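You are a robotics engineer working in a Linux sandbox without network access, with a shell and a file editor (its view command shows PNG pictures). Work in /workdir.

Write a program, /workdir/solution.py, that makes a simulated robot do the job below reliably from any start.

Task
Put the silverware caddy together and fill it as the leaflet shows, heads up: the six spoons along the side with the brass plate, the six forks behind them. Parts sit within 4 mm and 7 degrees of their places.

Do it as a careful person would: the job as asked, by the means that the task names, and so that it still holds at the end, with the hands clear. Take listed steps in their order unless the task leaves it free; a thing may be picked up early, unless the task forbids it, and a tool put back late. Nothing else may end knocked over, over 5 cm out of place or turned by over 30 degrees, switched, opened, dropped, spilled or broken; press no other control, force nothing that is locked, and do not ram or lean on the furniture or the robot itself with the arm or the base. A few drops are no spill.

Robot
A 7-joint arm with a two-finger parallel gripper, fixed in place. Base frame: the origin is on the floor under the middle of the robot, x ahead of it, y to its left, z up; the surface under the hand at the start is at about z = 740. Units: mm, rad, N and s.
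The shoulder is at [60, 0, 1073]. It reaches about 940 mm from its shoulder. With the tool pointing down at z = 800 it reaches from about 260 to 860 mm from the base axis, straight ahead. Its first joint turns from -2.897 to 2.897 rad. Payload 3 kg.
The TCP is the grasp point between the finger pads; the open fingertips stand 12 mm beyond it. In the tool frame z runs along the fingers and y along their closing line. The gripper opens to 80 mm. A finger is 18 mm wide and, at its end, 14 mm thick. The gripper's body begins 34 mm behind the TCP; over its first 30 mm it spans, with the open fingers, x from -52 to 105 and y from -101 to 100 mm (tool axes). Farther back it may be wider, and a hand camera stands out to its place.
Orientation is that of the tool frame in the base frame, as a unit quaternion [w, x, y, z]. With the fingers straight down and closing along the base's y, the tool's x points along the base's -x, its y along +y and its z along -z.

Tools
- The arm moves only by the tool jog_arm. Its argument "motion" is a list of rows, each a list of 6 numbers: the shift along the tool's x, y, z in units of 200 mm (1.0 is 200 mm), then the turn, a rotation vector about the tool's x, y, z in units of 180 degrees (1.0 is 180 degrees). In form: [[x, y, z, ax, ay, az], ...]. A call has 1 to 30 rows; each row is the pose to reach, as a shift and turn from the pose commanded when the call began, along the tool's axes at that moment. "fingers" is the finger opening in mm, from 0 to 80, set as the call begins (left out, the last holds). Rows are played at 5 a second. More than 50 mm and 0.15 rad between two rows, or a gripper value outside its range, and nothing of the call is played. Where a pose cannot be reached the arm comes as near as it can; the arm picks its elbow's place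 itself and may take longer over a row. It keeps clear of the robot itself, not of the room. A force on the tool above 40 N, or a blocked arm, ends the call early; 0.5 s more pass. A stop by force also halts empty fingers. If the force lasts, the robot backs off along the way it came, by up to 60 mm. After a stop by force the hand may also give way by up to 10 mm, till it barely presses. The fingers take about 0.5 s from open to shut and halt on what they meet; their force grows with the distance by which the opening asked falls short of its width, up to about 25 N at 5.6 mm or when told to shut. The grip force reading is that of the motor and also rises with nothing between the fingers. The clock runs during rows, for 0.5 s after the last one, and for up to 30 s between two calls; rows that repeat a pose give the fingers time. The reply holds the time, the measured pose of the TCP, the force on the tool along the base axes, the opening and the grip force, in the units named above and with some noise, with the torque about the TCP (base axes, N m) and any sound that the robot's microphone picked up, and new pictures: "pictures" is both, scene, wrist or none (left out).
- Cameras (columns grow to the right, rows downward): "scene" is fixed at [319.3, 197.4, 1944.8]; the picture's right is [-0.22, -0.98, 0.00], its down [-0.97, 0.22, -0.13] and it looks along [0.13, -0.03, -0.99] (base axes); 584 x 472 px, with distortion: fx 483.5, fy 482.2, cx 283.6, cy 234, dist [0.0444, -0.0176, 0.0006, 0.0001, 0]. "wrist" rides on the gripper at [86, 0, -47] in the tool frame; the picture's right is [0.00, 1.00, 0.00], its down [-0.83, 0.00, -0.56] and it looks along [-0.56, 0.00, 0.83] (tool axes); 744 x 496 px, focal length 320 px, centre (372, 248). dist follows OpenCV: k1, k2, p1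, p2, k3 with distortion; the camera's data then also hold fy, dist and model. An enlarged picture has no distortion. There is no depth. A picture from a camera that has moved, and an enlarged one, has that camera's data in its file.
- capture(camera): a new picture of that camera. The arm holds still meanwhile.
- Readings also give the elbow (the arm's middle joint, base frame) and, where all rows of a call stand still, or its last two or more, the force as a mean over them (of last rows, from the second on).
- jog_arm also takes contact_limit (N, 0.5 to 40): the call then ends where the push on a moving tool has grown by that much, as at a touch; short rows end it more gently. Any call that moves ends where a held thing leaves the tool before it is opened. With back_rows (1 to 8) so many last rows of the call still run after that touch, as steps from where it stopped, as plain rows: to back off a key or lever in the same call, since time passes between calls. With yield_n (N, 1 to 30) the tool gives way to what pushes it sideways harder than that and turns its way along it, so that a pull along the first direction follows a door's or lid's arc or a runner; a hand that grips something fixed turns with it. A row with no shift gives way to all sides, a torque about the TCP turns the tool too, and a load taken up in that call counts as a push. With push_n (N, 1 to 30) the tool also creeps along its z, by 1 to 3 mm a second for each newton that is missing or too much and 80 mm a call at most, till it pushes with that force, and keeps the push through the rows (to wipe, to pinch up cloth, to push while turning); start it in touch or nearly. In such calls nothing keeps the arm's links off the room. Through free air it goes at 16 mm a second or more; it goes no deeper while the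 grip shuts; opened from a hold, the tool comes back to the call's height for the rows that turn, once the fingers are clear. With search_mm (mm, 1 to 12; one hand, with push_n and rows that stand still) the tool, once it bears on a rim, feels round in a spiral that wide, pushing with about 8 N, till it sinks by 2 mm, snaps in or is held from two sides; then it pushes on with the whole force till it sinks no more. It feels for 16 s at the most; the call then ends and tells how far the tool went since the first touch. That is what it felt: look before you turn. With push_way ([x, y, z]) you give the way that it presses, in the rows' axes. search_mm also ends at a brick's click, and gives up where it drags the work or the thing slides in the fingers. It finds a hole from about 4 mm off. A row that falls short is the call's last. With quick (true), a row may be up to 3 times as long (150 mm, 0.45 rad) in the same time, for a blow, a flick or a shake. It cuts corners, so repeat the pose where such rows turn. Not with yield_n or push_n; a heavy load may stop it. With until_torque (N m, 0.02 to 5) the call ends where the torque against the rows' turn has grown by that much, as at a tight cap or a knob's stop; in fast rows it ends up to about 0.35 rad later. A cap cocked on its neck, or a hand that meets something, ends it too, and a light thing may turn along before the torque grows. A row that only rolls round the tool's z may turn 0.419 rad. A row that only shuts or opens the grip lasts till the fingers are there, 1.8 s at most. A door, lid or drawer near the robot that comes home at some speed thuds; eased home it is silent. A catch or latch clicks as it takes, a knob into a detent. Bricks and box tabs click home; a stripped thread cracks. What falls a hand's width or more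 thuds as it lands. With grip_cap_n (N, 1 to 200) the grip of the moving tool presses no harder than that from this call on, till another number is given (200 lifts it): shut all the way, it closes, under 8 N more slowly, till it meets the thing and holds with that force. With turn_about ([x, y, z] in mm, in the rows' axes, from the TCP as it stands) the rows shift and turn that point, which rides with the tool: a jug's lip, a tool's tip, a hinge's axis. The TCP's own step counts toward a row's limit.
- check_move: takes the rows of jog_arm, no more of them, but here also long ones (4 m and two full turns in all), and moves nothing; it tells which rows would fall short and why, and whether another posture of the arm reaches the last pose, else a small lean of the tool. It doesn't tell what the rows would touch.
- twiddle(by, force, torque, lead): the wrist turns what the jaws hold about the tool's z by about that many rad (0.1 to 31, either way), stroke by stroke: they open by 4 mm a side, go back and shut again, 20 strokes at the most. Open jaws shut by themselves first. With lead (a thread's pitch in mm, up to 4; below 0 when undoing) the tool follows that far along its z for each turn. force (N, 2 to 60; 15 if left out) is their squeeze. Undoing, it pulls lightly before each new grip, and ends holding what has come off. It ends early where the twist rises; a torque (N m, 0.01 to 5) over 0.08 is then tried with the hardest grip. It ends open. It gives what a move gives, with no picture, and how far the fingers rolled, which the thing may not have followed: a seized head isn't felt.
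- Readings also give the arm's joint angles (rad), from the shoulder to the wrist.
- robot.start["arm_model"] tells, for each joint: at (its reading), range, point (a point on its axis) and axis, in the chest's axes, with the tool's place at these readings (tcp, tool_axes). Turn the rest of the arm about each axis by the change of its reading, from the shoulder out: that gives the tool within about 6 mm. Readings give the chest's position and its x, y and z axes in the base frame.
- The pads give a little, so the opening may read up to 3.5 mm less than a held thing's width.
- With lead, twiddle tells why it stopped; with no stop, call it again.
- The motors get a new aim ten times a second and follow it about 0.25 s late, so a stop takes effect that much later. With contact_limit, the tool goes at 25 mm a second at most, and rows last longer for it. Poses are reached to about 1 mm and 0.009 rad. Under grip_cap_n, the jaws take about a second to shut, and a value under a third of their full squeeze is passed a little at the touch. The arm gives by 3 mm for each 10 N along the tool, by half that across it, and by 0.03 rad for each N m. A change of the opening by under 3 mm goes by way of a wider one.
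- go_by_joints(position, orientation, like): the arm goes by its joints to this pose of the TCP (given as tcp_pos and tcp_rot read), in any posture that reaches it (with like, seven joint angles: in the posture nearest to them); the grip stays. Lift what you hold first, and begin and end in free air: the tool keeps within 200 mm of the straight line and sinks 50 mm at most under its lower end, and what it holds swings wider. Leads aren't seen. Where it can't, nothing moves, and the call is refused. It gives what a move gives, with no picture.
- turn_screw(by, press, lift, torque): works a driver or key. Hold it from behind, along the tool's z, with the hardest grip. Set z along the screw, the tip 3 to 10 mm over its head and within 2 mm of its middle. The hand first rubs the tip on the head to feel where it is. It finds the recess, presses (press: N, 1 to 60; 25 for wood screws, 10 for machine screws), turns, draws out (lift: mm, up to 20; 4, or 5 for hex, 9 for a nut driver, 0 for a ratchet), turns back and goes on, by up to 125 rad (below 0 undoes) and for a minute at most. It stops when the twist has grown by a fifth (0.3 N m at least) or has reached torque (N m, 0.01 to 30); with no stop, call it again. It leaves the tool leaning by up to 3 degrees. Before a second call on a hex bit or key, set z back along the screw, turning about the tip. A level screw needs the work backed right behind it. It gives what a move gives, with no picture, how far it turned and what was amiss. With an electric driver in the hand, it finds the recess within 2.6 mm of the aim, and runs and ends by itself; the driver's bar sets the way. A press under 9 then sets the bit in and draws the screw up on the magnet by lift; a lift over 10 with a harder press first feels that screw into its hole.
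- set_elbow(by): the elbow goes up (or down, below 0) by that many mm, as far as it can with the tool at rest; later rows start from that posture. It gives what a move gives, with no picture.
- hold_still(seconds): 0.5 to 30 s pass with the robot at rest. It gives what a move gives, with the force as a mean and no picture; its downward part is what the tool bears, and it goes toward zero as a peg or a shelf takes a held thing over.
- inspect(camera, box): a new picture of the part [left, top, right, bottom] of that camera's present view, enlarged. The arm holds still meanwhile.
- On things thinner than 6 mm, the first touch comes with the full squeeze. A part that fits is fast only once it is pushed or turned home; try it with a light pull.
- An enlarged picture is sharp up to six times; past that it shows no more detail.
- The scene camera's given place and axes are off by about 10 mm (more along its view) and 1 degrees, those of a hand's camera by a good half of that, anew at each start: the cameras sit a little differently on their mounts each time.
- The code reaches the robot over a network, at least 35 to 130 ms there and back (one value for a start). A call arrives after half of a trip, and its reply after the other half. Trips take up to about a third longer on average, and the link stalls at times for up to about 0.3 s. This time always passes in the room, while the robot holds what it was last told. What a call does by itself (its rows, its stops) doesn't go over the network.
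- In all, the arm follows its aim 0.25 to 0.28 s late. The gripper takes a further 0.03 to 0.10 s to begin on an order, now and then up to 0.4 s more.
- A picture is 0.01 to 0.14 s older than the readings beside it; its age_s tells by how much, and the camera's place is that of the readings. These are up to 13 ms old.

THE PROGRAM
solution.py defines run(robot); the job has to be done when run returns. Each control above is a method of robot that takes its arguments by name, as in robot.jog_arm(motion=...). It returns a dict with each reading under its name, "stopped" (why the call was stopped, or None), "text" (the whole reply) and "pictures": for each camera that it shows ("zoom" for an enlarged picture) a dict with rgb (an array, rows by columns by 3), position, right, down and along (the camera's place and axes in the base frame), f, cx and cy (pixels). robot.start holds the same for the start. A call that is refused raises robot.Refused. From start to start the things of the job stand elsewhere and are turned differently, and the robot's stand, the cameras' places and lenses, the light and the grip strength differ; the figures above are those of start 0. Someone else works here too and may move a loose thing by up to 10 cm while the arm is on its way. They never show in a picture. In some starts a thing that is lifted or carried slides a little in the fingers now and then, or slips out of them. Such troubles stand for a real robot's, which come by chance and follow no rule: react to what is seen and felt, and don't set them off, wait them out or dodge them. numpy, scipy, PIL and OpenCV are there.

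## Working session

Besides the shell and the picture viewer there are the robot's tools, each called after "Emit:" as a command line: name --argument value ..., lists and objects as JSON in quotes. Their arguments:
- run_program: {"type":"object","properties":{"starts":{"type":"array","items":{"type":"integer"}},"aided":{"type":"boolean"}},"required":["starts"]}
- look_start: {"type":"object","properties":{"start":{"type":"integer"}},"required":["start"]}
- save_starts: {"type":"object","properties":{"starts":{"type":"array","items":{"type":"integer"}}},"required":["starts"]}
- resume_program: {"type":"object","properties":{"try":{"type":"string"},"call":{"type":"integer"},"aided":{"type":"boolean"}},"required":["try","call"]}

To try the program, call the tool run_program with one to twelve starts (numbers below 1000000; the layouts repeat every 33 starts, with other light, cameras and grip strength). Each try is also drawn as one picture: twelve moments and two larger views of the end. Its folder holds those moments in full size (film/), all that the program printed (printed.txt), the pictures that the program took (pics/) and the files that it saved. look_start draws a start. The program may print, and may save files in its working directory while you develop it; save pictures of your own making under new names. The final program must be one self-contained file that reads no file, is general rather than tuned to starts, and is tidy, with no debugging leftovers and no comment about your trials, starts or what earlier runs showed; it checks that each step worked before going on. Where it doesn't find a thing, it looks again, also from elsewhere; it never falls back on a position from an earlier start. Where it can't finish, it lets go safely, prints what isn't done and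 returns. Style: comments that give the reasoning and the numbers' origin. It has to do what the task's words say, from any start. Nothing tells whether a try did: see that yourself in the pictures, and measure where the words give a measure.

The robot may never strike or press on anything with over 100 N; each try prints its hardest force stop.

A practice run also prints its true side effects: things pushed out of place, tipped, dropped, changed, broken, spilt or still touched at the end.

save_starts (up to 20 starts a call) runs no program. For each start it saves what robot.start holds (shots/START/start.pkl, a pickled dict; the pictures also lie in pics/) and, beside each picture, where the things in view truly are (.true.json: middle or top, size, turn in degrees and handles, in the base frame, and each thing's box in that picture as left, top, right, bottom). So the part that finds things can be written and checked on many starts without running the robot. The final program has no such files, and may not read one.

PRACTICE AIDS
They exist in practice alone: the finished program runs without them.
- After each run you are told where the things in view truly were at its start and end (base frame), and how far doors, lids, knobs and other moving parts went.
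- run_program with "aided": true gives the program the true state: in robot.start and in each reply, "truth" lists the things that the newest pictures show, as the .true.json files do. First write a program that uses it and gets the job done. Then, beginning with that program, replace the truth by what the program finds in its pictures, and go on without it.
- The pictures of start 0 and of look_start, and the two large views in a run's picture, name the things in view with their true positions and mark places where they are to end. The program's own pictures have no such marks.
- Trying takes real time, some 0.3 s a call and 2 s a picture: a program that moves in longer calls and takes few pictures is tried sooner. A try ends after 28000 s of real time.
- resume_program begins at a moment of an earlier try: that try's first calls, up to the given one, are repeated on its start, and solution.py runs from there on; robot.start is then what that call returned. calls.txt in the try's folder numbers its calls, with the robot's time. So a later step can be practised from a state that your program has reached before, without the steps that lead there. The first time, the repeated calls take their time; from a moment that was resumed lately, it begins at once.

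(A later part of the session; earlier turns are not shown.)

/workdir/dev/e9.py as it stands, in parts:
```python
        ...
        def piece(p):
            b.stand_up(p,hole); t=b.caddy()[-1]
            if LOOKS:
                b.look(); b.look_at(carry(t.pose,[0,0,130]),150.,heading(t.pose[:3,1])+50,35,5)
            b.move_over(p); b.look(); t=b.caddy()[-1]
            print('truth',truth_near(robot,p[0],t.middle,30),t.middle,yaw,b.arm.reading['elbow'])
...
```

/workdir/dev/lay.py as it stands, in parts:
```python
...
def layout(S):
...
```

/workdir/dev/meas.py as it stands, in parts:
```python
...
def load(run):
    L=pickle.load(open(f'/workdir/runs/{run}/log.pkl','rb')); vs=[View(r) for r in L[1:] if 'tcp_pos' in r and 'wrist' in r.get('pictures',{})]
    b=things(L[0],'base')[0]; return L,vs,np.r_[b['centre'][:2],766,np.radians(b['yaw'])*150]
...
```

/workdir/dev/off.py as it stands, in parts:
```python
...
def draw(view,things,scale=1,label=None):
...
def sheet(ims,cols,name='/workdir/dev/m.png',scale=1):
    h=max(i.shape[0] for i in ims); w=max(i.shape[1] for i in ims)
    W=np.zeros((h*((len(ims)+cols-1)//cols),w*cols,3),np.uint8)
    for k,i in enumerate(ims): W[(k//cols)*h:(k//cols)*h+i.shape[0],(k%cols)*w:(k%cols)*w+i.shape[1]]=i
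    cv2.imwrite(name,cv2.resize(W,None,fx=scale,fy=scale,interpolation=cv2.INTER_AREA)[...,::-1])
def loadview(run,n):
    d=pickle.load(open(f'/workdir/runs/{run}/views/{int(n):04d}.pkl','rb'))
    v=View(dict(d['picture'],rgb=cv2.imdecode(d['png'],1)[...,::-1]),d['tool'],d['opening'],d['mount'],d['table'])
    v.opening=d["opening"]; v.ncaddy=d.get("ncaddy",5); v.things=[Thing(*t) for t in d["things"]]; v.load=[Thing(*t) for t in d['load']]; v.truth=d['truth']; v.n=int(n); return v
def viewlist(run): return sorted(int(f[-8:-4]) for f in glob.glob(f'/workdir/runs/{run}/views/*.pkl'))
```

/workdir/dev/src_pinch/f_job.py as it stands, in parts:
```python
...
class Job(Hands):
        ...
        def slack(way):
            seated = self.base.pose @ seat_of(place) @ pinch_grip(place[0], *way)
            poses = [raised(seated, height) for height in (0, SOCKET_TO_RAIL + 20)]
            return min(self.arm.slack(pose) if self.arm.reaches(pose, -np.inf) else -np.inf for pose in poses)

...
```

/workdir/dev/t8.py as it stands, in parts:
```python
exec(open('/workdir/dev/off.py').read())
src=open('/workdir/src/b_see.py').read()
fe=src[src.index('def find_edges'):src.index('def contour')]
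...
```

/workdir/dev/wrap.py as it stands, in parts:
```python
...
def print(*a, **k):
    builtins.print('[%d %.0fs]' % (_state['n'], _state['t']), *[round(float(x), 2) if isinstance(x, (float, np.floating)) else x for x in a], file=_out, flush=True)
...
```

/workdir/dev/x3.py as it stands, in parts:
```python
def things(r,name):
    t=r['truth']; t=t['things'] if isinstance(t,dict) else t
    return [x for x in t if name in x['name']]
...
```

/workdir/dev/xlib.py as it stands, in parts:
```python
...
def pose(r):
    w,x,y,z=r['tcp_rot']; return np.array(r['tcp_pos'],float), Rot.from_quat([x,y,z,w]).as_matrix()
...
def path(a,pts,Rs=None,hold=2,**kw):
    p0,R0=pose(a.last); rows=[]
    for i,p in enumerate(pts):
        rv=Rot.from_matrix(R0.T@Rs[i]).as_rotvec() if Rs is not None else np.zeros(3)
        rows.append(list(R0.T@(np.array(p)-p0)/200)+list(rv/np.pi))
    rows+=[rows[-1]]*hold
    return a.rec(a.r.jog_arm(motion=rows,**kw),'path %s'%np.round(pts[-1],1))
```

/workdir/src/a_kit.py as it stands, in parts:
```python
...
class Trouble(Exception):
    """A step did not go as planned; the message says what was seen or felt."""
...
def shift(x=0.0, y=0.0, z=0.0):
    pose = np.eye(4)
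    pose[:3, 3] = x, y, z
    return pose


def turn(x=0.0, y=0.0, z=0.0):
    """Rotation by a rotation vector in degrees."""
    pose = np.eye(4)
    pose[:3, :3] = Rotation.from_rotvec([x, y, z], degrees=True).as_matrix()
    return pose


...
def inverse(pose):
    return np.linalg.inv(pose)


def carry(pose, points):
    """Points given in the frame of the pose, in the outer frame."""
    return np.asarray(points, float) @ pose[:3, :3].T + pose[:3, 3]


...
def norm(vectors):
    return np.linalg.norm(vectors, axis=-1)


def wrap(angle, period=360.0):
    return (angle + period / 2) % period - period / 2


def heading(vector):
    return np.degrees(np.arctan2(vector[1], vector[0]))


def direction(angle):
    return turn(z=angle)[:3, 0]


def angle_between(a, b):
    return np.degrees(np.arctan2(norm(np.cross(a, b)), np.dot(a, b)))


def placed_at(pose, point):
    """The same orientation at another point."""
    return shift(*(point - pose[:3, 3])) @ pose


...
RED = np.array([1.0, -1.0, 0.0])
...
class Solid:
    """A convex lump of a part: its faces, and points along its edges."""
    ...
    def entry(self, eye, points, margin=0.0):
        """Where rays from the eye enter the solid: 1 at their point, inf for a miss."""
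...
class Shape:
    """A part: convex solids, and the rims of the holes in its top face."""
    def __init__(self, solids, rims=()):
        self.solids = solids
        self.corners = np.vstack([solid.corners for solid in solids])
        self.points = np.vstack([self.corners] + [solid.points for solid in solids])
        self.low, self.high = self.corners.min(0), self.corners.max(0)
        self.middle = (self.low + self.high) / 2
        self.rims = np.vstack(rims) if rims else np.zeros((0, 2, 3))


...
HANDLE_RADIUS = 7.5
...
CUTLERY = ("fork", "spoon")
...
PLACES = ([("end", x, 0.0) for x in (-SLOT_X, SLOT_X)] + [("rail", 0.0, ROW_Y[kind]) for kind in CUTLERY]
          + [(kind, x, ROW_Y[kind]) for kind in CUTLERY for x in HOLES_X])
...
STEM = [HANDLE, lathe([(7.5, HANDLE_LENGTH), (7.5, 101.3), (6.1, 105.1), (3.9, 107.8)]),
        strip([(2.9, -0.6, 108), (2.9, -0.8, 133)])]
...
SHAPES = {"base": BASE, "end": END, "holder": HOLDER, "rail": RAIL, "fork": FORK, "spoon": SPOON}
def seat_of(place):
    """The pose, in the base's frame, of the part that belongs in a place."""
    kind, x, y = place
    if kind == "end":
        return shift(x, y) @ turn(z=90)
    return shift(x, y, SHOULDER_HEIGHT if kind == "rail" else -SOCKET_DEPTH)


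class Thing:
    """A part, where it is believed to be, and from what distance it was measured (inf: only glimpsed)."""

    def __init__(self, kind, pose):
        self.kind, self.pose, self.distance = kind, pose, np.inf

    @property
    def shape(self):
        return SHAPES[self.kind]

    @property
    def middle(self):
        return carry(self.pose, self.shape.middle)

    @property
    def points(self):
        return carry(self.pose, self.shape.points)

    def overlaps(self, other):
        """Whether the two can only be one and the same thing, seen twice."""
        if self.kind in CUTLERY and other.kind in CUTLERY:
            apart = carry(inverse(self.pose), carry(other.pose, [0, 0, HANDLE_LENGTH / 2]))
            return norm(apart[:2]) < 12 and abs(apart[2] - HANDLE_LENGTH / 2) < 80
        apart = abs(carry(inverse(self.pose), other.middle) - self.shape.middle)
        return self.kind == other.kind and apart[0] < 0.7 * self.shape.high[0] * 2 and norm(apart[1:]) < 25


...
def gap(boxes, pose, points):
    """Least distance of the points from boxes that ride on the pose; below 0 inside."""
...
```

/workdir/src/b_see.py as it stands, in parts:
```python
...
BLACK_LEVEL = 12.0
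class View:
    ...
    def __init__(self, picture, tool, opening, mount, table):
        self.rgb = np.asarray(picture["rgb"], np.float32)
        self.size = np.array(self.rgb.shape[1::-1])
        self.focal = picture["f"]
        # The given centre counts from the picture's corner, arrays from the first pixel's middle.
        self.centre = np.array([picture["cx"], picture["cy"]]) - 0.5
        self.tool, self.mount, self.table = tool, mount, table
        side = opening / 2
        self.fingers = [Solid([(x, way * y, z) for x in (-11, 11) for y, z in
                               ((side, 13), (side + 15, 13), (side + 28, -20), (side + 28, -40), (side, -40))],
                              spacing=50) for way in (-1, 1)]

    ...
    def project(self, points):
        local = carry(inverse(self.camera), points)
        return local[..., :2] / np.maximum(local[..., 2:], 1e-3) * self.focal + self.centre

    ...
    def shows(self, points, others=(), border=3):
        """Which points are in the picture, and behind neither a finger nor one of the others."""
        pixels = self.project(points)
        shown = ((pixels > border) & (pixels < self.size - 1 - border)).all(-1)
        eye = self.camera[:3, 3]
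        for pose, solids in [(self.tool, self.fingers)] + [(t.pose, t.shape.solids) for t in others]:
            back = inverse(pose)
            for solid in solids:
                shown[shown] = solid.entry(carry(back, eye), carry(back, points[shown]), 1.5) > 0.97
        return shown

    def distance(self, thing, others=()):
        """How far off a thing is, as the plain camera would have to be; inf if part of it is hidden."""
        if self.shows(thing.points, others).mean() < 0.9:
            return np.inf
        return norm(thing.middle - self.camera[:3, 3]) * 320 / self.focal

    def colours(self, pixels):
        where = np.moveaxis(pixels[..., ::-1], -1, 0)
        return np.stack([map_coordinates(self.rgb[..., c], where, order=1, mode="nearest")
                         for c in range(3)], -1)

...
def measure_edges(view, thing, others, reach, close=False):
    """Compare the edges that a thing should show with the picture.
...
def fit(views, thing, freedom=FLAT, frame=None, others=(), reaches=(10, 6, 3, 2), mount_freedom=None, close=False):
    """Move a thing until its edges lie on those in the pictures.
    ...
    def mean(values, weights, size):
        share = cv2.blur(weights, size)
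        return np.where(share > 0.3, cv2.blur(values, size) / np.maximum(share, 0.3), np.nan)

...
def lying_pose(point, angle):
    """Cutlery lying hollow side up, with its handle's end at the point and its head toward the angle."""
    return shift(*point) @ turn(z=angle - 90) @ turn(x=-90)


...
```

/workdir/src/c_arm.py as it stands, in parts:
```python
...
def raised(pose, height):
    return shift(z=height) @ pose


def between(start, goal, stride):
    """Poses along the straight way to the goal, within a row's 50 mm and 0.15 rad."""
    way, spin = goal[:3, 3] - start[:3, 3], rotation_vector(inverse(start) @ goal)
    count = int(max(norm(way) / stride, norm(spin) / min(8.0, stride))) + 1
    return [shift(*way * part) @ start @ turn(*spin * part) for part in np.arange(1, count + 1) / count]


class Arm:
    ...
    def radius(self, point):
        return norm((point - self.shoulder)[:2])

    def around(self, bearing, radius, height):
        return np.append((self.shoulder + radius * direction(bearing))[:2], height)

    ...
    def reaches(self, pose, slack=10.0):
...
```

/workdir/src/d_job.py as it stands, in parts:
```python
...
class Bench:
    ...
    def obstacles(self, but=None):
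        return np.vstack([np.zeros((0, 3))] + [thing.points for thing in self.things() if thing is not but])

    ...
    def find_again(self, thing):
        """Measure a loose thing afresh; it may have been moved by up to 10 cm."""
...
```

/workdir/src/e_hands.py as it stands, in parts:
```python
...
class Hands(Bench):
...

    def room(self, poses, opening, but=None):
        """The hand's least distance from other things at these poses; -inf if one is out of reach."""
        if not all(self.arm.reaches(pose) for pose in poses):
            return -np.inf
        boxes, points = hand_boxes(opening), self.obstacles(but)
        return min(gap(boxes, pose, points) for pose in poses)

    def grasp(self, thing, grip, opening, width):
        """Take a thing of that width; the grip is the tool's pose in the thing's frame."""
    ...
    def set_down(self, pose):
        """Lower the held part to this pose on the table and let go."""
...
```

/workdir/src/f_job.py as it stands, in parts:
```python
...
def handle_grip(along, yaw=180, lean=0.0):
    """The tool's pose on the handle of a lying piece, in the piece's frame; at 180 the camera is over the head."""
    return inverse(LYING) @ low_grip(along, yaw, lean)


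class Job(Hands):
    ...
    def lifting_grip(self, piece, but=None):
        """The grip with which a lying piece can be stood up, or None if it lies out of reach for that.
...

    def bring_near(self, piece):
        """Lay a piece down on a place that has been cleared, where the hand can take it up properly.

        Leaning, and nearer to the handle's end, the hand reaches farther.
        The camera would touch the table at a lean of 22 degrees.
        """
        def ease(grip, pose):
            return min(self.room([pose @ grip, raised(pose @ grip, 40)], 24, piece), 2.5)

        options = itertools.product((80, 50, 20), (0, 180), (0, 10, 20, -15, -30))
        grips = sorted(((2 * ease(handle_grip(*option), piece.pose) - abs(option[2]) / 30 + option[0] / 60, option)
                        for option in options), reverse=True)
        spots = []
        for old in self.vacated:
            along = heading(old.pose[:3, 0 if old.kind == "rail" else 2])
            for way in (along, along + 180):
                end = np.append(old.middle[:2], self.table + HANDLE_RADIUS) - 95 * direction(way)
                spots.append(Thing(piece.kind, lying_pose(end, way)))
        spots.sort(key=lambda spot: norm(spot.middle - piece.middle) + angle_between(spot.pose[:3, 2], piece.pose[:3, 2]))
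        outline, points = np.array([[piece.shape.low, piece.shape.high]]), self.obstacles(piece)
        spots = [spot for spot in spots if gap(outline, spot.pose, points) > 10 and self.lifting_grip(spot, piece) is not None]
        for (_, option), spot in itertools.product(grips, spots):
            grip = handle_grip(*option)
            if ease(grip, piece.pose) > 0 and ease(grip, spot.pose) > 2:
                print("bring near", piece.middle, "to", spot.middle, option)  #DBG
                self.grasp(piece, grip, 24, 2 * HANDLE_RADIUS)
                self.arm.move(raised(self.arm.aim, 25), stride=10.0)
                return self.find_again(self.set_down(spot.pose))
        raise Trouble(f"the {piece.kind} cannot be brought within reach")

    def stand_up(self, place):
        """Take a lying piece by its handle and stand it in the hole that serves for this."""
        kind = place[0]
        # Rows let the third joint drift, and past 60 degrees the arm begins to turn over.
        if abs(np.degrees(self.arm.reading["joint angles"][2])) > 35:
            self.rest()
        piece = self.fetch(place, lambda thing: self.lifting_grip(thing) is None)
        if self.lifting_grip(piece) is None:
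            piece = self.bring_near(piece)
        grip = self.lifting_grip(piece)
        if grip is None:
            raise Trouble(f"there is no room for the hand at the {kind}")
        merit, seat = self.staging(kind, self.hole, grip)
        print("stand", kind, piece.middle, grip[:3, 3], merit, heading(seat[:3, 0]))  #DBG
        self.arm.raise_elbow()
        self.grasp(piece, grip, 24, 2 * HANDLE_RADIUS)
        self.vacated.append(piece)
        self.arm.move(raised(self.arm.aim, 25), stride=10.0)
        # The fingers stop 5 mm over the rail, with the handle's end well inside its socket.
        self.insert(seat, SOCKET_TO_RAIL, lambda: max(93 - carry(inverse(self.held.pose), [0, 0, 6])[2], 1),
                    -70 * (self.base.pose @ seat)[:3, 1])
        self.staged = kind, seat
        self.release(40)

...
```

```bash
cd /workdir; grep -n "Trouble" -B4 -A2 runs/024_start74/out.txt | head -14 | cut -c1-220; python3 - <<'E'
exec(open('/workdir/dev/off.py').read())
L=viewlist('024_start74'); print(L[-24:])
v=loadview('024_start74',[n for n in L if n<=446][-1])
for t in v.things[v.ncaddy:]: print(t.kind,t.pose[:3,3],t.middle,heading(t.pose[:3,2]), norm(t.middle[:2]-[60,0]), heading(t.middle-[60,0,0]))
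E
```

```text
283-[442 1183s]    spy spoon off [ 0. -0. -1.] tilt 0 0 yaw -46.0 -46 w 8.0
284-[442 1183s] stop spoon 1.0 [-0.01  0.85  1.43] [0.0, -0.01, 0.01]
285-[444 1186s] placed view
286-[445 1187s] FITTED ('spoon', -66.0, -34.0) [('spoon', [468.0, 522.0, 847.0], -46.0, 0)] [467.95 521.24 846.58] -45.96 real 1640 cpu 129
287:[446 1194s] Trouble: the spoon cannot be brought within reach.
288-[447 1196s]    truth [] tcp [832.6 110.7 934.9]
289:[451 1202s] Trouble: the spoon cannot be brought within reach.
290-[452 1205s]    truth [] tcp [833.6 109.7 935.2]
291:[456 1210s] Trouble: the spoon cannot be brought within reach.
292-[457 1213s]    truth [] tcp [834.8 112.6 934.5]
293:[461 1218s] Trouble: the spoon cannot be brought within reach.
294-[462 1222s]    truth [] tcp [833.4 110.6 935.2]
295:[466 1228s] Trouble: the spoon cannot be brought within reach.
296-[467 1232s]    truth [] tcp [833.6 111.1 934.7]
[421, 428, 429, 439, 445, 446, 447, 451, 452, 456, 457, 461, 462, 466, 467, 471, 472, 476, 477, 481, 482, 483, 484, 485]
spoon [892.02  50.78 747.8 ] [944.42 126.75 747.8 ] 55.40309697364688 893.4559683837182 8.155463179093042
holder [363.26 420.76 761.3 ] [363.26 420.76 750.8 ] 0.0 518.6529997301752 54.217866423683446
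holder [514.29 327.72 761.3 ] [514.29 327.72 750.8 ] 0.0 560.1606774407367 35.80677029605788
```

```bash
cd /workdir; grep -h "bring near" runs/02[34]_start*/out.txt | cut -c1-150; cat dev/sim.py | head -70
```

```text
[176 463s] bring near [539.54 382.51 747.7 ] to [541.44 435.3  747.7 ] (80, 0, 10)
[214 560s] bring near [662.49 651.43 747.7 ] to [526.13 569.39 747.7 ] (20, 180, -30)
[399 1153s] bring near [614.65 201.48 747.8 ] to [621.17 136.9  747.8 ] (50, 180, 0)
[216 525s] bring near [ 99.78 808.29 747.8 ] to [156.05 750.63 747.8 ] (80, 0, 10)
[403 1024s] bring near [880.89 109.67 747.8 ] to [791.66 107.12 747.8 ] (80, 180, -15)
[237 639s] bring near [ 27.09 806.61 747.9 ] to [115.46 773.64 747.9 ] (80, 0, 10)
[225 646s] bring near [118.03 811.08 747.8 ] to [103.49 692.1  747.8 ] (80, 0, 10)
[424 1314s] bring near [834.49  40.35 747.8 ] to [756.43  71.82 747.8 ] (80, 0, 0)
[219 661s] bring near [ 18.6  836.89 747.9 ] to [ 14.34 751.2  747.9 ] (50, 0, 20)
[411 1246s] bring near [693.66  53.06 747.9 ] to [650.47 107.37 747.9 ] (80, 0, 0)
[227 582s] bring near [114.73 822.57 747.9 ] to [155.83 751.03 747.9 ] (80, 0, 10)
[415 1129s] bring near [935.81 124.46 747.9 ] to [791.98 106.96 747.9 ] (20, 0, 20)
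[203 486s] bring near [ 90.71 812.89 747.7 ] to [186.74 711.08 747.7 ] (80, 0, 10)
[204 540s] bring near [ 65.08 825.1  747.8 ] to [ 49.8  715.18 747.8 ] (80, 180, -15)
[230 575s] bring near [  1.68 842.84 747.7 ] to [ 14.16 750.54 747.7 ] (20, 180, -30)
[419 1098s] bring near [716.63  43.42 747.7 ] to [650.24 106.97 747.7 ] (80, 0, 0)
[399 1207s] bring near [802.61 -13.77 747.7 ] to [685.34   1.59 747.7 ] (80, 0, 0)
[191 518s] bring near [539.67 383.14 747.7 ] to [541.34 435.63 747.7 ] (80, 0, 10)
[231 620s] bring near [662.1  651.42 747.7 ] to [526.14 569.41 747.7 ] (20, 180, -30)
[258 623s] bring near [ 26.74 806.69 747.9 ] to [115.22 773.33 747.9 ] (80, 0, 10)
[229 635s] bring near [117.49 810.99 747.7 ] to [103.28 692.01 747.7 ] (80, 0, 10)
[453 1289s] bring near [833.93  41.26 747.7 ] to [756.39  72.35 747.7 ] (80, 0, 0)
[262 724s] bring near [ 18.42 836.71 747.8 ] to [ 14.29 751.22 747.8 ] (50, 0, 20)
[482 1324s] bring near [693.43  53.21 747.8 ] to [650.7  107.42 747.8 ] (80, 0, 0)
[236 608s] bring near [ 91.53 813.09 747.8 ] to [177.24 769.62 747.8 ] (80, 0, 10)
[424 1285s] bring near [802.38 -12.81 748.  ] to [685.59   1.66 748.  ] (80, 0, 0)
__name__='x'
exec(open('/workdir/dev/lay.py').read())
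_p=print
for S in map(int,sys.argv[1:]):
    j=layout(S); out=[]; t0=time.time()
    print=lambda *a:None
    for place in PLACES[:4]:
        k=place[0]; t=[t for t in j.loose if t.kind==k][0]; j.loose.remove(t); j.fitted.append(place)
        if k=='end': j.holders.append(Thing('holder',t.pose))
        else: j.vacated.append(t)
    holes=[p for p in PLACES[4:] if abs(p[1])>100]
    ms=[j.staging('spoon',h,handle_grip(90)) for h in holes]; out.append(str([(round(m,1),round(heading(s[:3,0]))) for m,s in ms]))
    hole=max(holes,key=lambda h:j.staging('spoon',h,handle_grip(90))[0]-j.arm.radius(carry(j.base.pose,[*h[1:],0]))/100)
    for place in [p for p in PLACES[4:] if p!=hole]+[hole]:
        k=place[0]; point=carry(j.base.pose,seat_of(place)[:3,3]); th=[t for t in j.loose if t.kind==k]
        if th:
            t=min(th,key=lambda t:(j.lifting_grip(t) is None,norm(t.middle-point))); g=j.lifting_grip(t); o=k[0]
            if g is None:
                def fake(piece,grip,*a): raise KeyError(grip[2,3])
                j.grasp=fake
                try: j.bring_near(t)
                except KeyError as e: o+='>%.0f'%e.args[0]
                except Trouble: o+='FAIL'
                g=handle_grip(90)
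            j.loose.remove(t); j.vacated.append(t)
        else: o='-'
        m,s=j.staging(k,hole,g)
        hg=[min(j.arm.slack(raised(j.base.pose@q@h,r)) if j.arm.reaches(j.base.pose@q@h,-99) else -999 for q in (s,seat_of(place)) for r in (0,91)) for h in head_grips(k)]
        out.append(o+':%.0f/%.0f/%.0f'%(m,heading(s[:3,0]),max(hg))); j.fitted.append(place)
    _p(S,'%.0fs'%(time.time()-t0),' '.join(out))
```

```bash
cd /workdir; python3 - <<'E'
exec(open('/workdir/dev/off.py').read())
import os
seen={}
for d in sorted(glob.glob('/workdir/runs/02[34]_start*')):
    run=os.path.basename(d); lay=int(run.split('start')[1])%33; P=[]
    for n in viewlist(run):
        x=pickle.load(open(f'{d}/views/{n:04d}.pkl','rb'))
        if x['ncaddy']==0: continue
        b=x['things'][0][1]
        for k,p in x['things'][x['ncaddy']:]:
            if k in CUTLERY:
                t=Thing(k,p)
                if not any(norm(t.middle-q.middle)<25 for q in P): P.append(t)
    P.sort(key=lambda t:-norm(t.middle[:2]-[60,0]))
    B=heading(b[:3,3]-[60,0,0])
    seen[lay]='base r %.0f turn %.0f | '%(norm(b[:2,3]-[60,0]),wrap(heading(b[:3,1])-B))+' ; '.join('%s r %.0f end %.0f b %.0f off %.0f'%(t.kind,norm(t.middle[:2]-[60,0]),norm(t.pose[:2,3]-[60,0]),wrap(heading(t.middle-[60,0,0])-B),wrap(heading(t.pose[:3,2])-heading(t.middle-[60,0,0]))) for t in P[:3])
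for k in sorted(seen): print(k,seen[k])
E
```

```text
0 base r 565 turn -12 | fork r 888 end 818 b 34 off -41 ; fork r 736 end 679 b 38 off -50 ; fork r 706 end 647 b 34 off -49
1 base r 595 turn 0 | fork r 759 end 693 b 47 off -43 ; spoon r 721 end 657 b -47 off 43 ; fork r 681 end 613 b 43 off -42
2 base r 731 turn -3 | spoon r 829 end 751 b -39 off 31 ; fork r 810 end 736 b 40 off -37 ; fork r 757 end 683 b 36 off -36
3 base r 658 turn -3 | fork r 807 end 724 b 43 off -28 ; fork r 775 end 706 b 36 off -41 ; spoon r 755 end 677 b -44 off 29
4 base r 675 turn -1 | fork r 814 end 747 b 40 off -43 ; spoon r 775 end 723 b -43 off 53 ; spoon r 701 end 633 b -40 off 40
5 base r 713 turn -7 | spoon r 794 end 714 b -42 off 29 ; fork r 793 end 732 b 41 off -47 ; fork r 756 end 682 b 37 off -36
6 base r 631 turn 18 | fork r 837 end 789 b 37 off -56 ; fork r 752 end 690 b 38 off -47 ; fork r 712 end 652 b 36 off -47
7 base r 687 turn 1 | spoon r 886 end 815 b -38 off 38 ; fork r 823 end 738 b 40 off -25 ; fork r 756 end 681 b 36 off -36
8 base r 690 turn -2 | spoon r 893 end 833 b -38 off 48 ; fork r 812 end 762 b 42 off -55 ; fork r 778 end 705 b 35 off -37
9 base r 615 turn -12 | fork r 825 end 754 b 38 off -40 ; fork r 715 end 651 b 39 off -44 ; spoon r 692 end 631 b -49 off 46
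10 base r 693 turn -17 | fork r 845 end 804 b 40 off -61 ; fork r 753 end 691 b 39 off -47 ; fork r 713 end 653 b 37 off -47
11 base r 565 turn -166 | fork r 753 end 686 b 44 off -42 ; spoon r 743 end 691 b -47 off 53 ; fork r 632 end 569 b 46 off -45
```

```bash
cd /workdir; python3 - <<'E'
def sub(p,a,b):
    s=open(p).read(); assert s.count(a)==1,(p,a,s.count(a)); open(p,'w').write(s.replace(a,b))
s=open('src/f_job.py').read()
i=s.index('    def bring_near(self, piece):'); j=s.index('    def stand_up(self, place):')
s=s[:i]+'''    def spots(self, piece):
        """Where on cleared table the piece could lie and be taken up properly; the least change first."""
        spots = []
        for old in self.vacated:
            along = heading(old.pose[:3, 0 if old.kind == "rail" else 2])
            for way in (along, along + 180):
                end = np.append(old.middle[:2], self.table + HANDLE_RADIUS) - 95 * direction(way)
                spots.append(Thing(piece.kind, lying_pose(end, way)))
        outline, points = np.array([[piece.shape.low, piece.shape.high]]), self.obstacles(piece)
        spots = [spot for spot in spots
                 if gap(outline, spot.pose, points) > 10 and self.lifting_grip(spot, piece) is not None]
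        return sorted(spots, key=lambda spot: norm(spot.middle - piece.middle)
                      + angle_between(spot.pose[:3, 2], piece.pose[:3, 2]))

    def bring_near(self, piece):
        """Lay a piece down on a place that has been cleared, where the hand can take it up properly.

        The hand reaches farther when it leans outward and takes the handle
        near its end. If the piece lies across that way, the hand comes askew,
        and the fingers turn the piece as they shut. Toward the camera it can
        lean by 20 degrees before that nears the table, away from it by 40.
        """
        def merit(option):
            along, yaw, lean, skew = option
            pose = askew(piece.pose @ handle_grip(along, yaw, lean), skew)
            room = self.room([pose, raised(pose, 40)], 24 + 0.65 * abs(skew), piece)
            return -np.inf if room < 0 else 2 * min(room, 2.5) + along / 60 - abs(lean) / 30 - abs(skew) / 25

        options = itertools.product((80, 50, 20, 10), (0, 180), (0, 10, 20, -15, -30, -40), (0, -20, 20, -40, 40))
        ranked = sorted(((merit(option), option) for option in options), reverse=True)
        for (worth, (along, yaw, lean, skew)), spot in itertools.product(ranked, self.spots(piece)):
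            grip = handle_grip(along, yaw, lean)
            if worth > -np.inf and self.room([spot.pose @ grip, raised(spot.pose @ grip, 40)], 24, piece) > 2:
                print("bring near", piece.middle, "to", spot.middle, along, yaw, lean, skew)  #DBG
                self.grasp(piece, grip, 24 + 0.65 * abs(skew), 2 * HANDLE_RADIUS, skew)
                self.lift(25)
                return self.find_again(self.set_down(spot.pose))
        raise Trouble(f"the {piece.kind} cannot be brought within reach")

'''+s[j:]
open('src/f_job.py','w').write(s)
sub('src/c_arm.py','''def between(start, goal, stride):''','''def askew(pose, angle):
    """The pose turned on the spot about the vertical."""
    return placed_at(turn(z=angle) @ pose, pose[:3, 3])


def between(start, goal, stride):''')
E
cat dev/lay.py; cat > dev/t26.py <<'E'
__name__='x'
exec(open('/workdir/dev/lay.py').read())
_p=print
j=layout(8); log=[]
print=lambda *a:log.append(a)
for place in PLACES[:4]:
    k=place[0]; t=[t for t in j.loose if t.kind==k][0]; j.loose.remove(t); j.fitted.append(place)
    if k=='end': j.holders.append(Thing('holder',t.pose))
    else: j.vacated.append(t)
j.vacated+=j.loose; j.loose=[]
def fake(*a): raise KeyError
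j.grasp=fake
for r in (800,820,840,860,870,880):
    row=[]
    for off in (0,30,50,70,90,-50,-70):
        t=Thing('spoon',lying_pose(j.arm.around(5,r,747.5),5+off)); j.loose=[t]
        try: j.bring_near(t)
        except KeyError: row.append('%d/%d/%d/%d>r%.0f'%(*log[-1][4:],j.arm.radius(log[-1][3])))
        except Trouble: row.append('FAIL')
    _p(r,*['%-21s'%x for x in row],flush=True)
E
time python3 dev/t26.py
```

```text
exec(open('/workdir/dev/off.py').read())
import json
class Fake:
    def __init__(s,st): s.start=st
def layout(S):
    st=pickle.load(open(f'/workdir/shots/{S}/start.pkl','rb')); T={}
    for f in glob.glob(f'/workdir/shots/{S}/**/*.true.json',recursive=True):
        t=json.load(open(f)); t=t['things'] if isinstance(t,dict) else t
        for x in t: T[(x['name'],tuple(x['centre']))]=x
    j=Job(Fake(st))
    for x in T.values():
        k=x['name'].split()[-1]; c=np.array(x['centre'],float)
        if k=='base': j.base=Thing(k,shift(*c+[0,0,13])@turn(z=x['yaw']))
        elif k=='end': j.loose.append(Thing(k,shift(*c-[0,0,52])@turn(z=x['yaw'])))
        elif k=='rail': j.loose.append(Thing(k,shift(*c-[0,0,6])@turn(z=x['yaw'])))
        elif k in CUTLERY: j.loose.append(Thing(k,lying_pose(np.append(c[:2],747.5)-direction(x['yaw']+90)*(95 if k=='fork' else 92.5),x['yaw']+90)))
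    return j
if __name__=='__main__' and len(sys.argv)==1:
    ims=[]
    for S in range(12):
        j=layout(S); a=j.arm; b=a.bearing(j.base.middle); K=inverse(shift(*a.shoulder)@turn(z=b))
        im=np.full((270,500,3),255,np.uint8); P=lambda p:tuple((np.array([250,400])-carry(K,p)[[1,0]]*0.38).astype(int).tolist())
        for r in (747,790,853): cv2.circle(im,(250,400),int(r*.38),(200,200,200))
        for t in j.things():
            for s in t.shape.solids: cv2.fillConvexPoly(im,cv2.convexHull(np.array([P(p) for p in carry(t.pose,s.corners)])),{'fork':(0,150,150),'spoon':(200,0,200),'base':(60,60,60),'end':(0,150,0),'rail':(200,150,50)}[t.kind])
        cv2.putText(im,str(S),(4,14),0,.5,(255,0,0)); ims.append(im)
        print(S,[sum(t.kind==k for t in j.loose) for k in ('end','rail','fork','spoon')],'base r %.0f yaw %.0f'%(a.radius(j.base.middle),wrap(heading(j.base.pose[:3,1])-b)),'handle r',sorted(int(a.radius(carry(t.pose,[0,0,20]))) for t in j.loose if t.kind in CUTLERY)[-3:],'shoulder z %.0f'%a.shoulder[2])
    sheet(ims,3)
800 10/0/10/0>r739        10/0/10/0>r739        10/0/10/0>r739        20/0/20/0>r739        80/0/20/-20>r739      10/0/10/0>r739        20/0/20/0>r739       
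820 10/180/-15/0>r739     20/0/20/0>r739        20/180/-30/0>r739     50/180/-30/-20>r639   80/0/20/-40>r739      20/180/-30/0>r739     50/180/-30/20>r639   
840 20/180/-30/0>r739     10/180/-30/0>r739     20/180/-30/-20>r739   20/180/-30/-40>r739   80/180/-30/-40>r665   20/180/-30/20>r739    20/180/-30/40>r739   
860 FAIL                  FAIL                  FAIL                  FAIL                  FAIL                  FAIL                  FAIL                 
870 FAIL                  FAIL                  FAIL                  FAIL                  FAIL                  FAIL                  FAIL                 
880 FAIL                  FAIL                  FAIL                  FAIL                  FAIL                  FAIL                  FAIL                 
real	0m24.998s
user	0m22.990s
sys	0m2.208s
```

```bash
cd /workdir; cat > dev/sub.py <<'E'
def sub(p,a,b):
    p='/workdir/src/'+p if '/' not in p else p
    s=open(p).read(); assert s.count(a)==1,(p,a,s.count(a)); open(p,'w').write(s.replace(a,b))
def between(p,a,z,b):
    "replace from the start of a up to the start of z"
    p='/workdir/src/'+p if '/' not in p else p
    s=open(p).read(); assert s.count(a)==1,(p,a,s.count(a)); i=s.index(a); j=s.index(z,i+1) if z else len(s); open(p,'w').write(s[:i]+b+s[j:])
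E
python3 - <<'E'
exec(open('/workdir/dev/sub.py').read())
sub('e_hands.py','''    def room(self, poses, opening, but=None):''','''    def room(self, poses, opening, but=None, slack=10.0):''')
sub('e_hands.py','''self.arm.reaches(pose) for pose in poses''','''self.arm.reaches(pose, slack) for pose in poses''')
sub('f_job.py','''            room = self.room([pose, raised(pose, 40)], 24 + 0.65 * abs(skew), piece)
            return -np.inf if room < 0 else 2 * min(room, 2.5) + along / 60 - abs(lean) / 30 - abs(skew) / 25
''','''            room = self.room([pose, raised(pose, 40)], 24 + 0.65 * abs(skew), piece, slack=3.0)
            ease = 2 * min(room, 2.5) + min(self.arm.slack(pose), 12) / 4
            return -np.inf if room < 0 else ease + along / 60 - abs(lean) / 30 - abs(skew) / 25
''')
E
sed -i 's/for r in (800,820,840,860,870,880)/for r in (833,850,860,870)/' dev/t26.py; python3 dev/t26.py
```

```text
833 10/0/20/0>r739        20/180/-30/0>r739     20/180/-30/-20>r739   10/180/-30/-20>r739   80/180/-30/-40>r665   20/180/-30/20>r739    10/180/-30/20>r739   
850 10/180/-30/0>r739     10/180/-30/-20>r739   10/180/-30/-20>r739   10/180/-30/-40>r739   10/0/-40/40>r709      10/180/-30/20>r739    10/180/-30/40>r739   
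860 10/180/-30/0>r739     10/180/-30/-20>r739   10/180/-30/-40>r739   10/180/-30/-40>r739   FAIL                  10/180/-30/40>r739    10/180/-30/40>r739   
870 FAIL                  FAIL                  FAIL                  FAIL                  FAIL                  FAIL                  FAIL                 
```

```bash
cd /workdir; grep -n "hover\|placed" runs/024_start72/out.txt | sed -n '7,9p;28,30p' ; grep -n "hover\|placed" runs/024_start69/out.txt | sed -n '25,27p'; python3 - <<'E'
exec(open('/workdir/dev/off.py').read())
import re
def nums(run):
    out=[]
    for l in open(f'/workdir/runs/{run}/out.txt'):
        m=re.match(r'\[(\d+) \d+s\] (hover odd|hover|placed view)',l)
        if m: out.append(int(m[1])+(m[2]=='placed view'))
    return out
a=nums('024_start72'); b=nums('024_start69')
ims=[draw(loadview(r,n),[],label=f'{r} {n}') for r,n in [('024_start72',n) for n in a[6:9]+a[27:30]]+[('024_start69',n) for n in b[24:27]]]
sheet(ims,3,scale=0.7)
E
```

```text
117:[176 487s] hover odd -170.85
118:[177 493s] hover
126:[190 518s] placed view
273:[429 1185s] hover odd -97.18
274:[430 1189s] hover
282:[443 1214s] placed view
233:[394 954s] hover odd 6.46
234:[395 956s] hover
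242:[409 981s] placed view
```

View /workdir/dev/m.png

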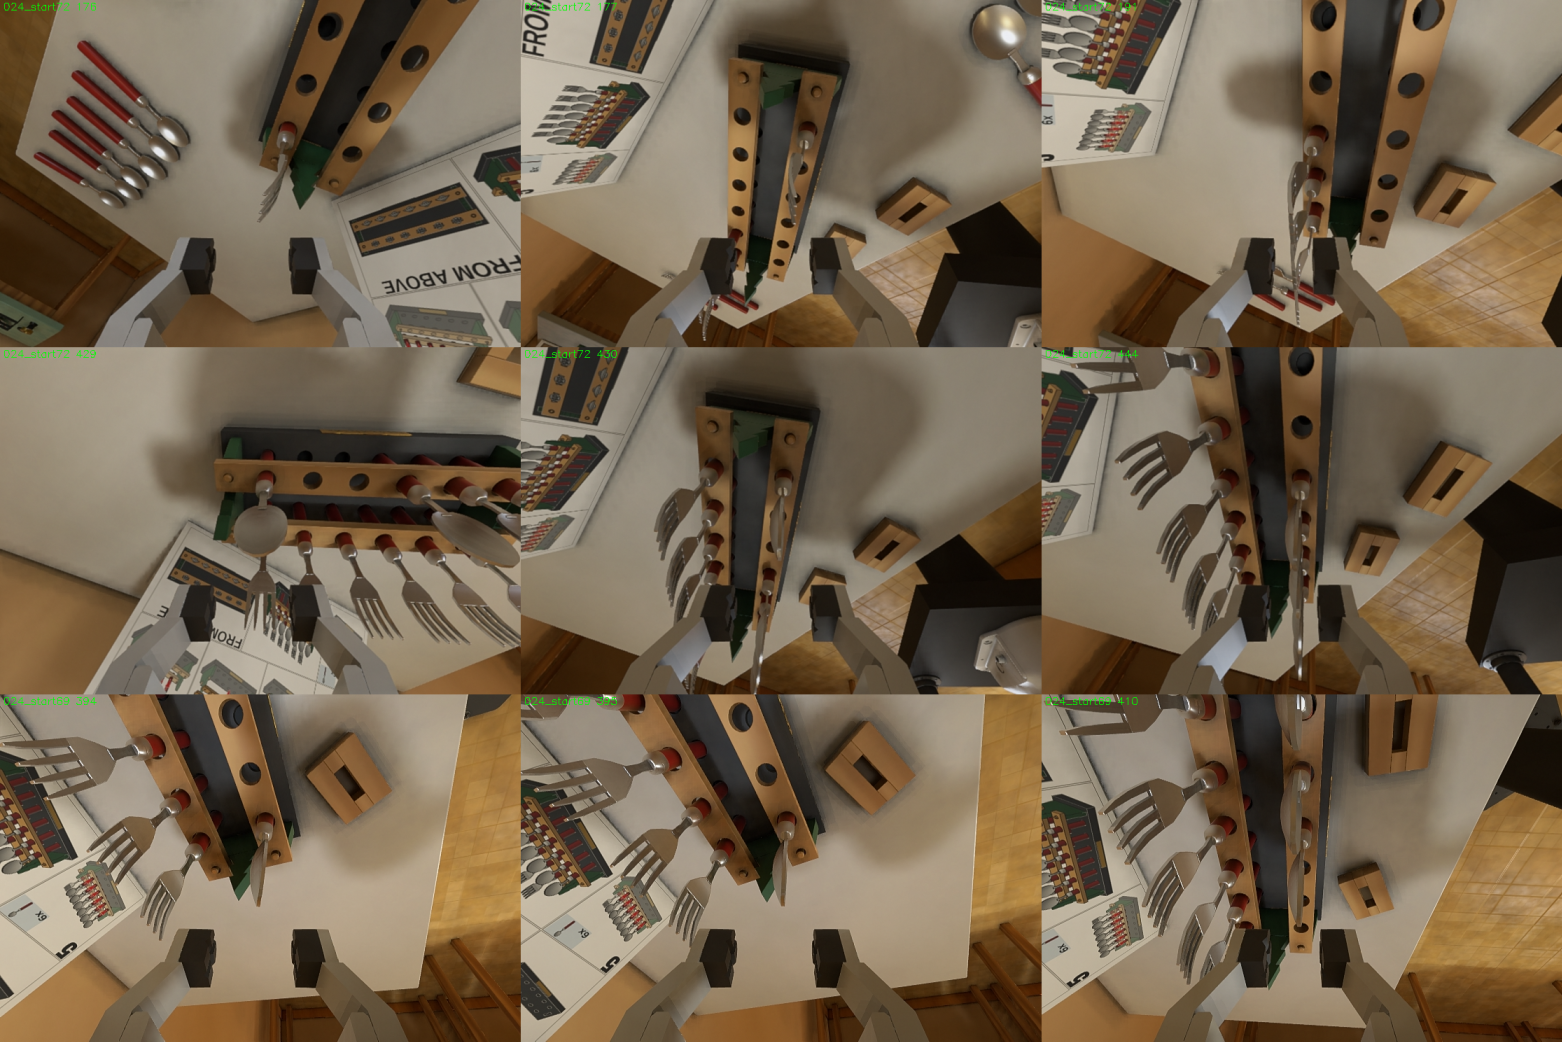

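```bash
cd /workdir; cat > dev/t27.py <<'E'
exec(open('/workdir/dev/off.py').read())
import re,os
def identify(views,seat,others):
    stem=Thing('stem',seat); lean=(1.5,1.5,0,2,2,0); frame=seat@shift(z=45)
    share,count=fit(views,stem,lean,frame,others,(6,4,3,2),close=True)
    out=[]
    for kind in CUTLERY:
        for a in range(0,360,15):
            t=Thing(kind,stem.pose@turn(z=a))
            fit(views,t,(.3,.3,0,.7,.7,5),frame,others,(4,3,2),close=True)
            hs=[]
            for v in views:
                p,_,o,f=measure_edges(v,t,others,2.5,True); k=carry(inverse(t.pose),p)[:,2]>108
                hs.append((f&(abs(o)<1.5))[k])
            out.append((np.concatenate(hs).mean(),kind,heading((inverse(seat)@t.pose)[:3,0])))
    return share,count,out
SHAPES['stem']=Shape(STEM[:2])
for run in sys.argv[1:]:
    L=[l for l in open(f'/workdir/runs/{run}/out.txt') if 'hover odd' in l]
    for l in L[::2]:
        n=int(l[1:].split()[0]); a=float(l.split()[-1]); vs=[loadview(run,n),loadview(run,[m for m in viewlist(run) if m>n][0])]
        v=vs[0]; piece=v.things[v.ncaddy-1]; others=[t for t in v.things[:v.ncaddy-1] if norm(t.middle-piece.middle)<170]; t0=time.time()
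        share,count,out=identify(vs,piece.pose,others)
        best=lambda c:max([(round(s,2),k,round(y)) for s,k,y in out if c(k,y)])
        print(run[4:],n,piece.kind,round(a),'stem %.2f %d'%(share,count),'true',best(lambda k,y:k==piece.kind and abs(y)<20),'flip',best(lambda k,y:k==piece.kind and abs(y)>150),'other',best(lambda k,y:k!=piece.kind or 20<=abs(y)<=150),'%.0fs'%(time.time()-t0),flush=True)
E
python3 dev/t27.py 024_start72 024_start69 024_start74 | sed 's/np.float64//g'
```

```text
start72 108 fork -140 stem 0.68 96 true ((0.69), 'fork', 4) flip ((0.31), 'fork', -161) other ((0.45), 'spoon', 19) 12s
start72 176 fork -171 stem 0.77 96 true ((0.6), 'fork', 2) flip ((0.28), 'fork', -158) other ((0.43), 'spoon', 13) 11s
start72 247 fork -135 stem 0.63 97 true ((0.69), 'fork', 3) flip ((0.36), 'fork', -176) other ((0.42), 'spoon', 29) 15s
start72 321 spoon -107 stem 0.57 98 true ((0.77), 'spoon', 1) flip ((0.51), 'spoon', -162) other ((0.44), 'spoon', 147) 18s
start72 394 spoon -65 stem 0.62 98 true ((0.76), 'spoon', 0) flip ((0.43), 'spoon', -162) other ((0.37), 'fork', -128) 17s
start72 467 spoon -45 stem 0.62 97 true ((0.76), 'spoon', 1) flip ((0.45), 'spoon', -155) other ((0.46), 'fork', -150) 19s
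start69 94 fork -98 stem 0.75 96 true ((0.79), 'fork', 0) flip ((0.37), 'fork', -155) other ((0.39), 'fork', 26) 9s
start69 166 fork -71 stem 0.81 100 true ((0.73), 'fork', 8) flip ((0.42), 'fork', -155) other ((0.41), 'fork', -33) 8s
start69 240 fork -8 stem 0.81 96 true ((0.65), 'fork', 3) flip ((0.3), 'fork', -162) other ((0.45), 'spoon', -11) 12s
start69 321 spoon 51 stem 0.70 96 true ((0.76), 'spoon', 0) flip ((0.34), 'spoon', -166) other ((0.35), 'fork', 23) 13s
start69 394 spoon 6 stem 0.72 97 true ((0.8), 'spoon', 0) flip ((0.42), 'spoon', 179) other ((0.43), 'fork', 5) 15s
start69 468 spoon -110 stem 0.76 96 true ((0.87), 'spoon', 1) flip ((0.45), 'spoon', 163) other ((0.35), 'fork', 136) 21s
start74 92 fork -31 stem 0.77 100 true ((0.6), 'fork', 4) flip ((0.32), 'fork', -161) other ((0.42), 'spoon', -20) 11s
start74 157 fork 80 stem 0.71 98 true ((0.46), 'fork', 1) flip ((0.35), 'fork', -161) other ((0.32), 'fork', -24) 9s
start74 218 fork -115 stem 0.74 96 true ((0.66), 'fork', 8) flip ((0.38), 'fork', 172) other ((0.4), 'fork', 26) 12s
start74 300 spoon -124 stem 0.73 96 true ((0.87), 'spoon', 3) flip ((0.37), 'spoon', 168) other ((0.38), 'fork', 22) 16s
start74 365 spoon 100 stem 0.60 102 true ((0.72), 'spoon', 1) flip ((0.31), 'spoon', 163) other ((0.37), 'fork', -172) 20s
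start74 428 spoon 48 stem 0.54 96 true ((0.72), 'spoon', 1) flip ((0.33), 'spoon', -163) other ((0.32), 'fork', 2) 22s
```

```bash
cd /workdir; python3 - <<'E'
exec(open('/workdir/dev/sub.py').read())
sub('a_kit.py','''        self.middle = (self.low + self.high) / 2
''','''        self.middle = (self.low + self.high) / 2
        self.box = Solid(list(itertools.product(*zip(self.low, self.high))), spacing=500)
''')
between('b_see.py','''        for pose, solids in [(self.tool''','''    def distance(self''','''        for pose, shape in [(self.tool, self.fingers)] + [(other.pose, other.shape) for other in others]:
            back = inverse(pose)
            if shape.box.entry(carry(back, eye), carry(back, points[shown]), 1.5).min(initial=1) <= 0.97:
                for solid in shape.solids:
                    shown[shown] = solid.entry(carry(back, eye), carry(back, points[shown]), 1.5) > 0.97
        return shown

''')
between('b_see.py','''        side = opening / 2
''','''    @property
    def camera''','''        outline = (0, 13), (15, 13), (28, -20), (28, -40), (0, -40)
        self.fingers = Shape([Solid([(x, way * (opening / 2 + y), z) for x in (-11, 11) for y, z in outline], spacing=50)
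                              for way in (-1, 1)])

''')
E
cat > dev/t28.py <<'E'
exec(open('/workdir/dev/off.py').read())
import os
R={0:[],1:[]}
for d in sorted(glob.glob('/workdir/runs/02[34]_start*')):
    run=os.path.basename(d); ns=viewlist(run)[-3:]+[int(l[1:].split()[0]) for l in open(d+'/out.txt') if 'hover odd' in l]; r={0:[],1:[]}
    for n in ns:
        v=loadview(run,n); cad=v.things[:v.ncaddy]
        for place in PLACES[4:]:
            seat=cad[0].pose@seat_of(place); me=[t for t in cad[5:] if norm(t.pose[:3,3]-seat[:3,3])<5]
            others=[t for t in cad if t not in me]
            eye=v.camera[:3,3]; w=carry(inverse(seat),eye); slant=np.degrees(np.arctan2(norm(w[:2]),w[2]-90)); w[2]=0; w*=7.4/norm(w)
            P=carry(seat,[w+[0,0,z] for z in range(80,92,2)])
            if slant<25 or not v.shows(P,others).all(): continue
            c=np.log(v.colours(v.project(P))+BLACK_LEVEL)
            wood=carry(cad[0].pose,[(x,y,64) for x in (-88,-44,0,44,88) for y in (-34,34)]); wood=wood[v.shows(wood,cad)]
            wt=np.median(np.log(v.colours(v.project(wood))+BLACK_LEVEL),0)
            red=np.array([1,-1.5,.5])
            r[len(me)].append([np.median(c@RED)-wt@RED,np.median(c@red)-wt@red,np.median(c@red)])
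    for k in r: R[k]+=r[k]
    print(run,[ (len(r[k]),np.percentile(r[k],q,axis=0)) for k,q in ((0,100),(1,0)) if r[k]])
for k in R: print(k,np.percentile(R[k],[0,1,5,50,95,99,100],axis=0).T)
E
python3 dev/t28.py | sed 's/array//g'
```

```text
023_start33 [(9, ([0.01, 0.03, 0.08])), (18, ([0.58, 0.64, 0.69]))]
023_start34 [(20, ([0.58, 0.62, 0.65]))]
023_start35 [(19, ([0.65, 0.63, 0.68]))]
023_start36 [(20, ([0.63, 0.61, 0.66]))]
023_start37 [(21, ([0.6 , 0.62, 0.65]))]
023_start38 [(19, ([0.58, 0.57, 0.65]))]
023_start39 [(23, ([0.63, 0.6 , 0.65]))]
023_start40 [(21, ([0.65, 0.63, 0.69]))]
023_start41 [(21, ([0.05, 0.03, 0.01])), (15, ([0.66, 0.67, 0.65]))]
023_start42 [(20, ([0.59, 0.62, 0.65]))]
023_start43 [(22, ([0.57, 0.57, 0.62]))]
023_start44 [(23, ([0.59, 0.57, 0.65]))]
024_start66 [(33, ([0.1 , 0.05, 0.02])), (41, ([0.35, 0.33, 0.44]))]
024_start69 [(24, ([ 0.01, -0.02,  0.05])), (50, ([0.59, 0.59, 0.66]))]
024_start70 [(41, ([0.13, 0.11, 0.11])), (67, ([0.52, 0.54, 0.55]))]
024_start72 [(30, ([0.09, 0.04, 0.12])), (61, ([0.48, 0.43, 0.51]))]
024_start74 [(33, ([0.07, 0.05, 0.07])), (40, ([0.47, 0.4 , 0.46]))]
024_start77 [(51, ([0.13, 0.09, 0.14])), (55, ([0.46, 0.41, 0.46]))]
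0 [[-0.37 -0.33 -0.29 -0.16  0.08  0.12  0.13]
 [-0.14 -0.11 -0.08 -0.02  0.05  0.08  0.11]
 [-0.07 -0.07 -0.05  0.02  0.08  0.11  0.14]]
1 [[0.35 0.49 0.58 0.71 0.85 0.91 0.96]
 [0.33 0.47 0.58 0.73 0.89 0.95 1.01]
 [0.44 0.53 0.64 0.77 0.95 1.02 1.05]]
```

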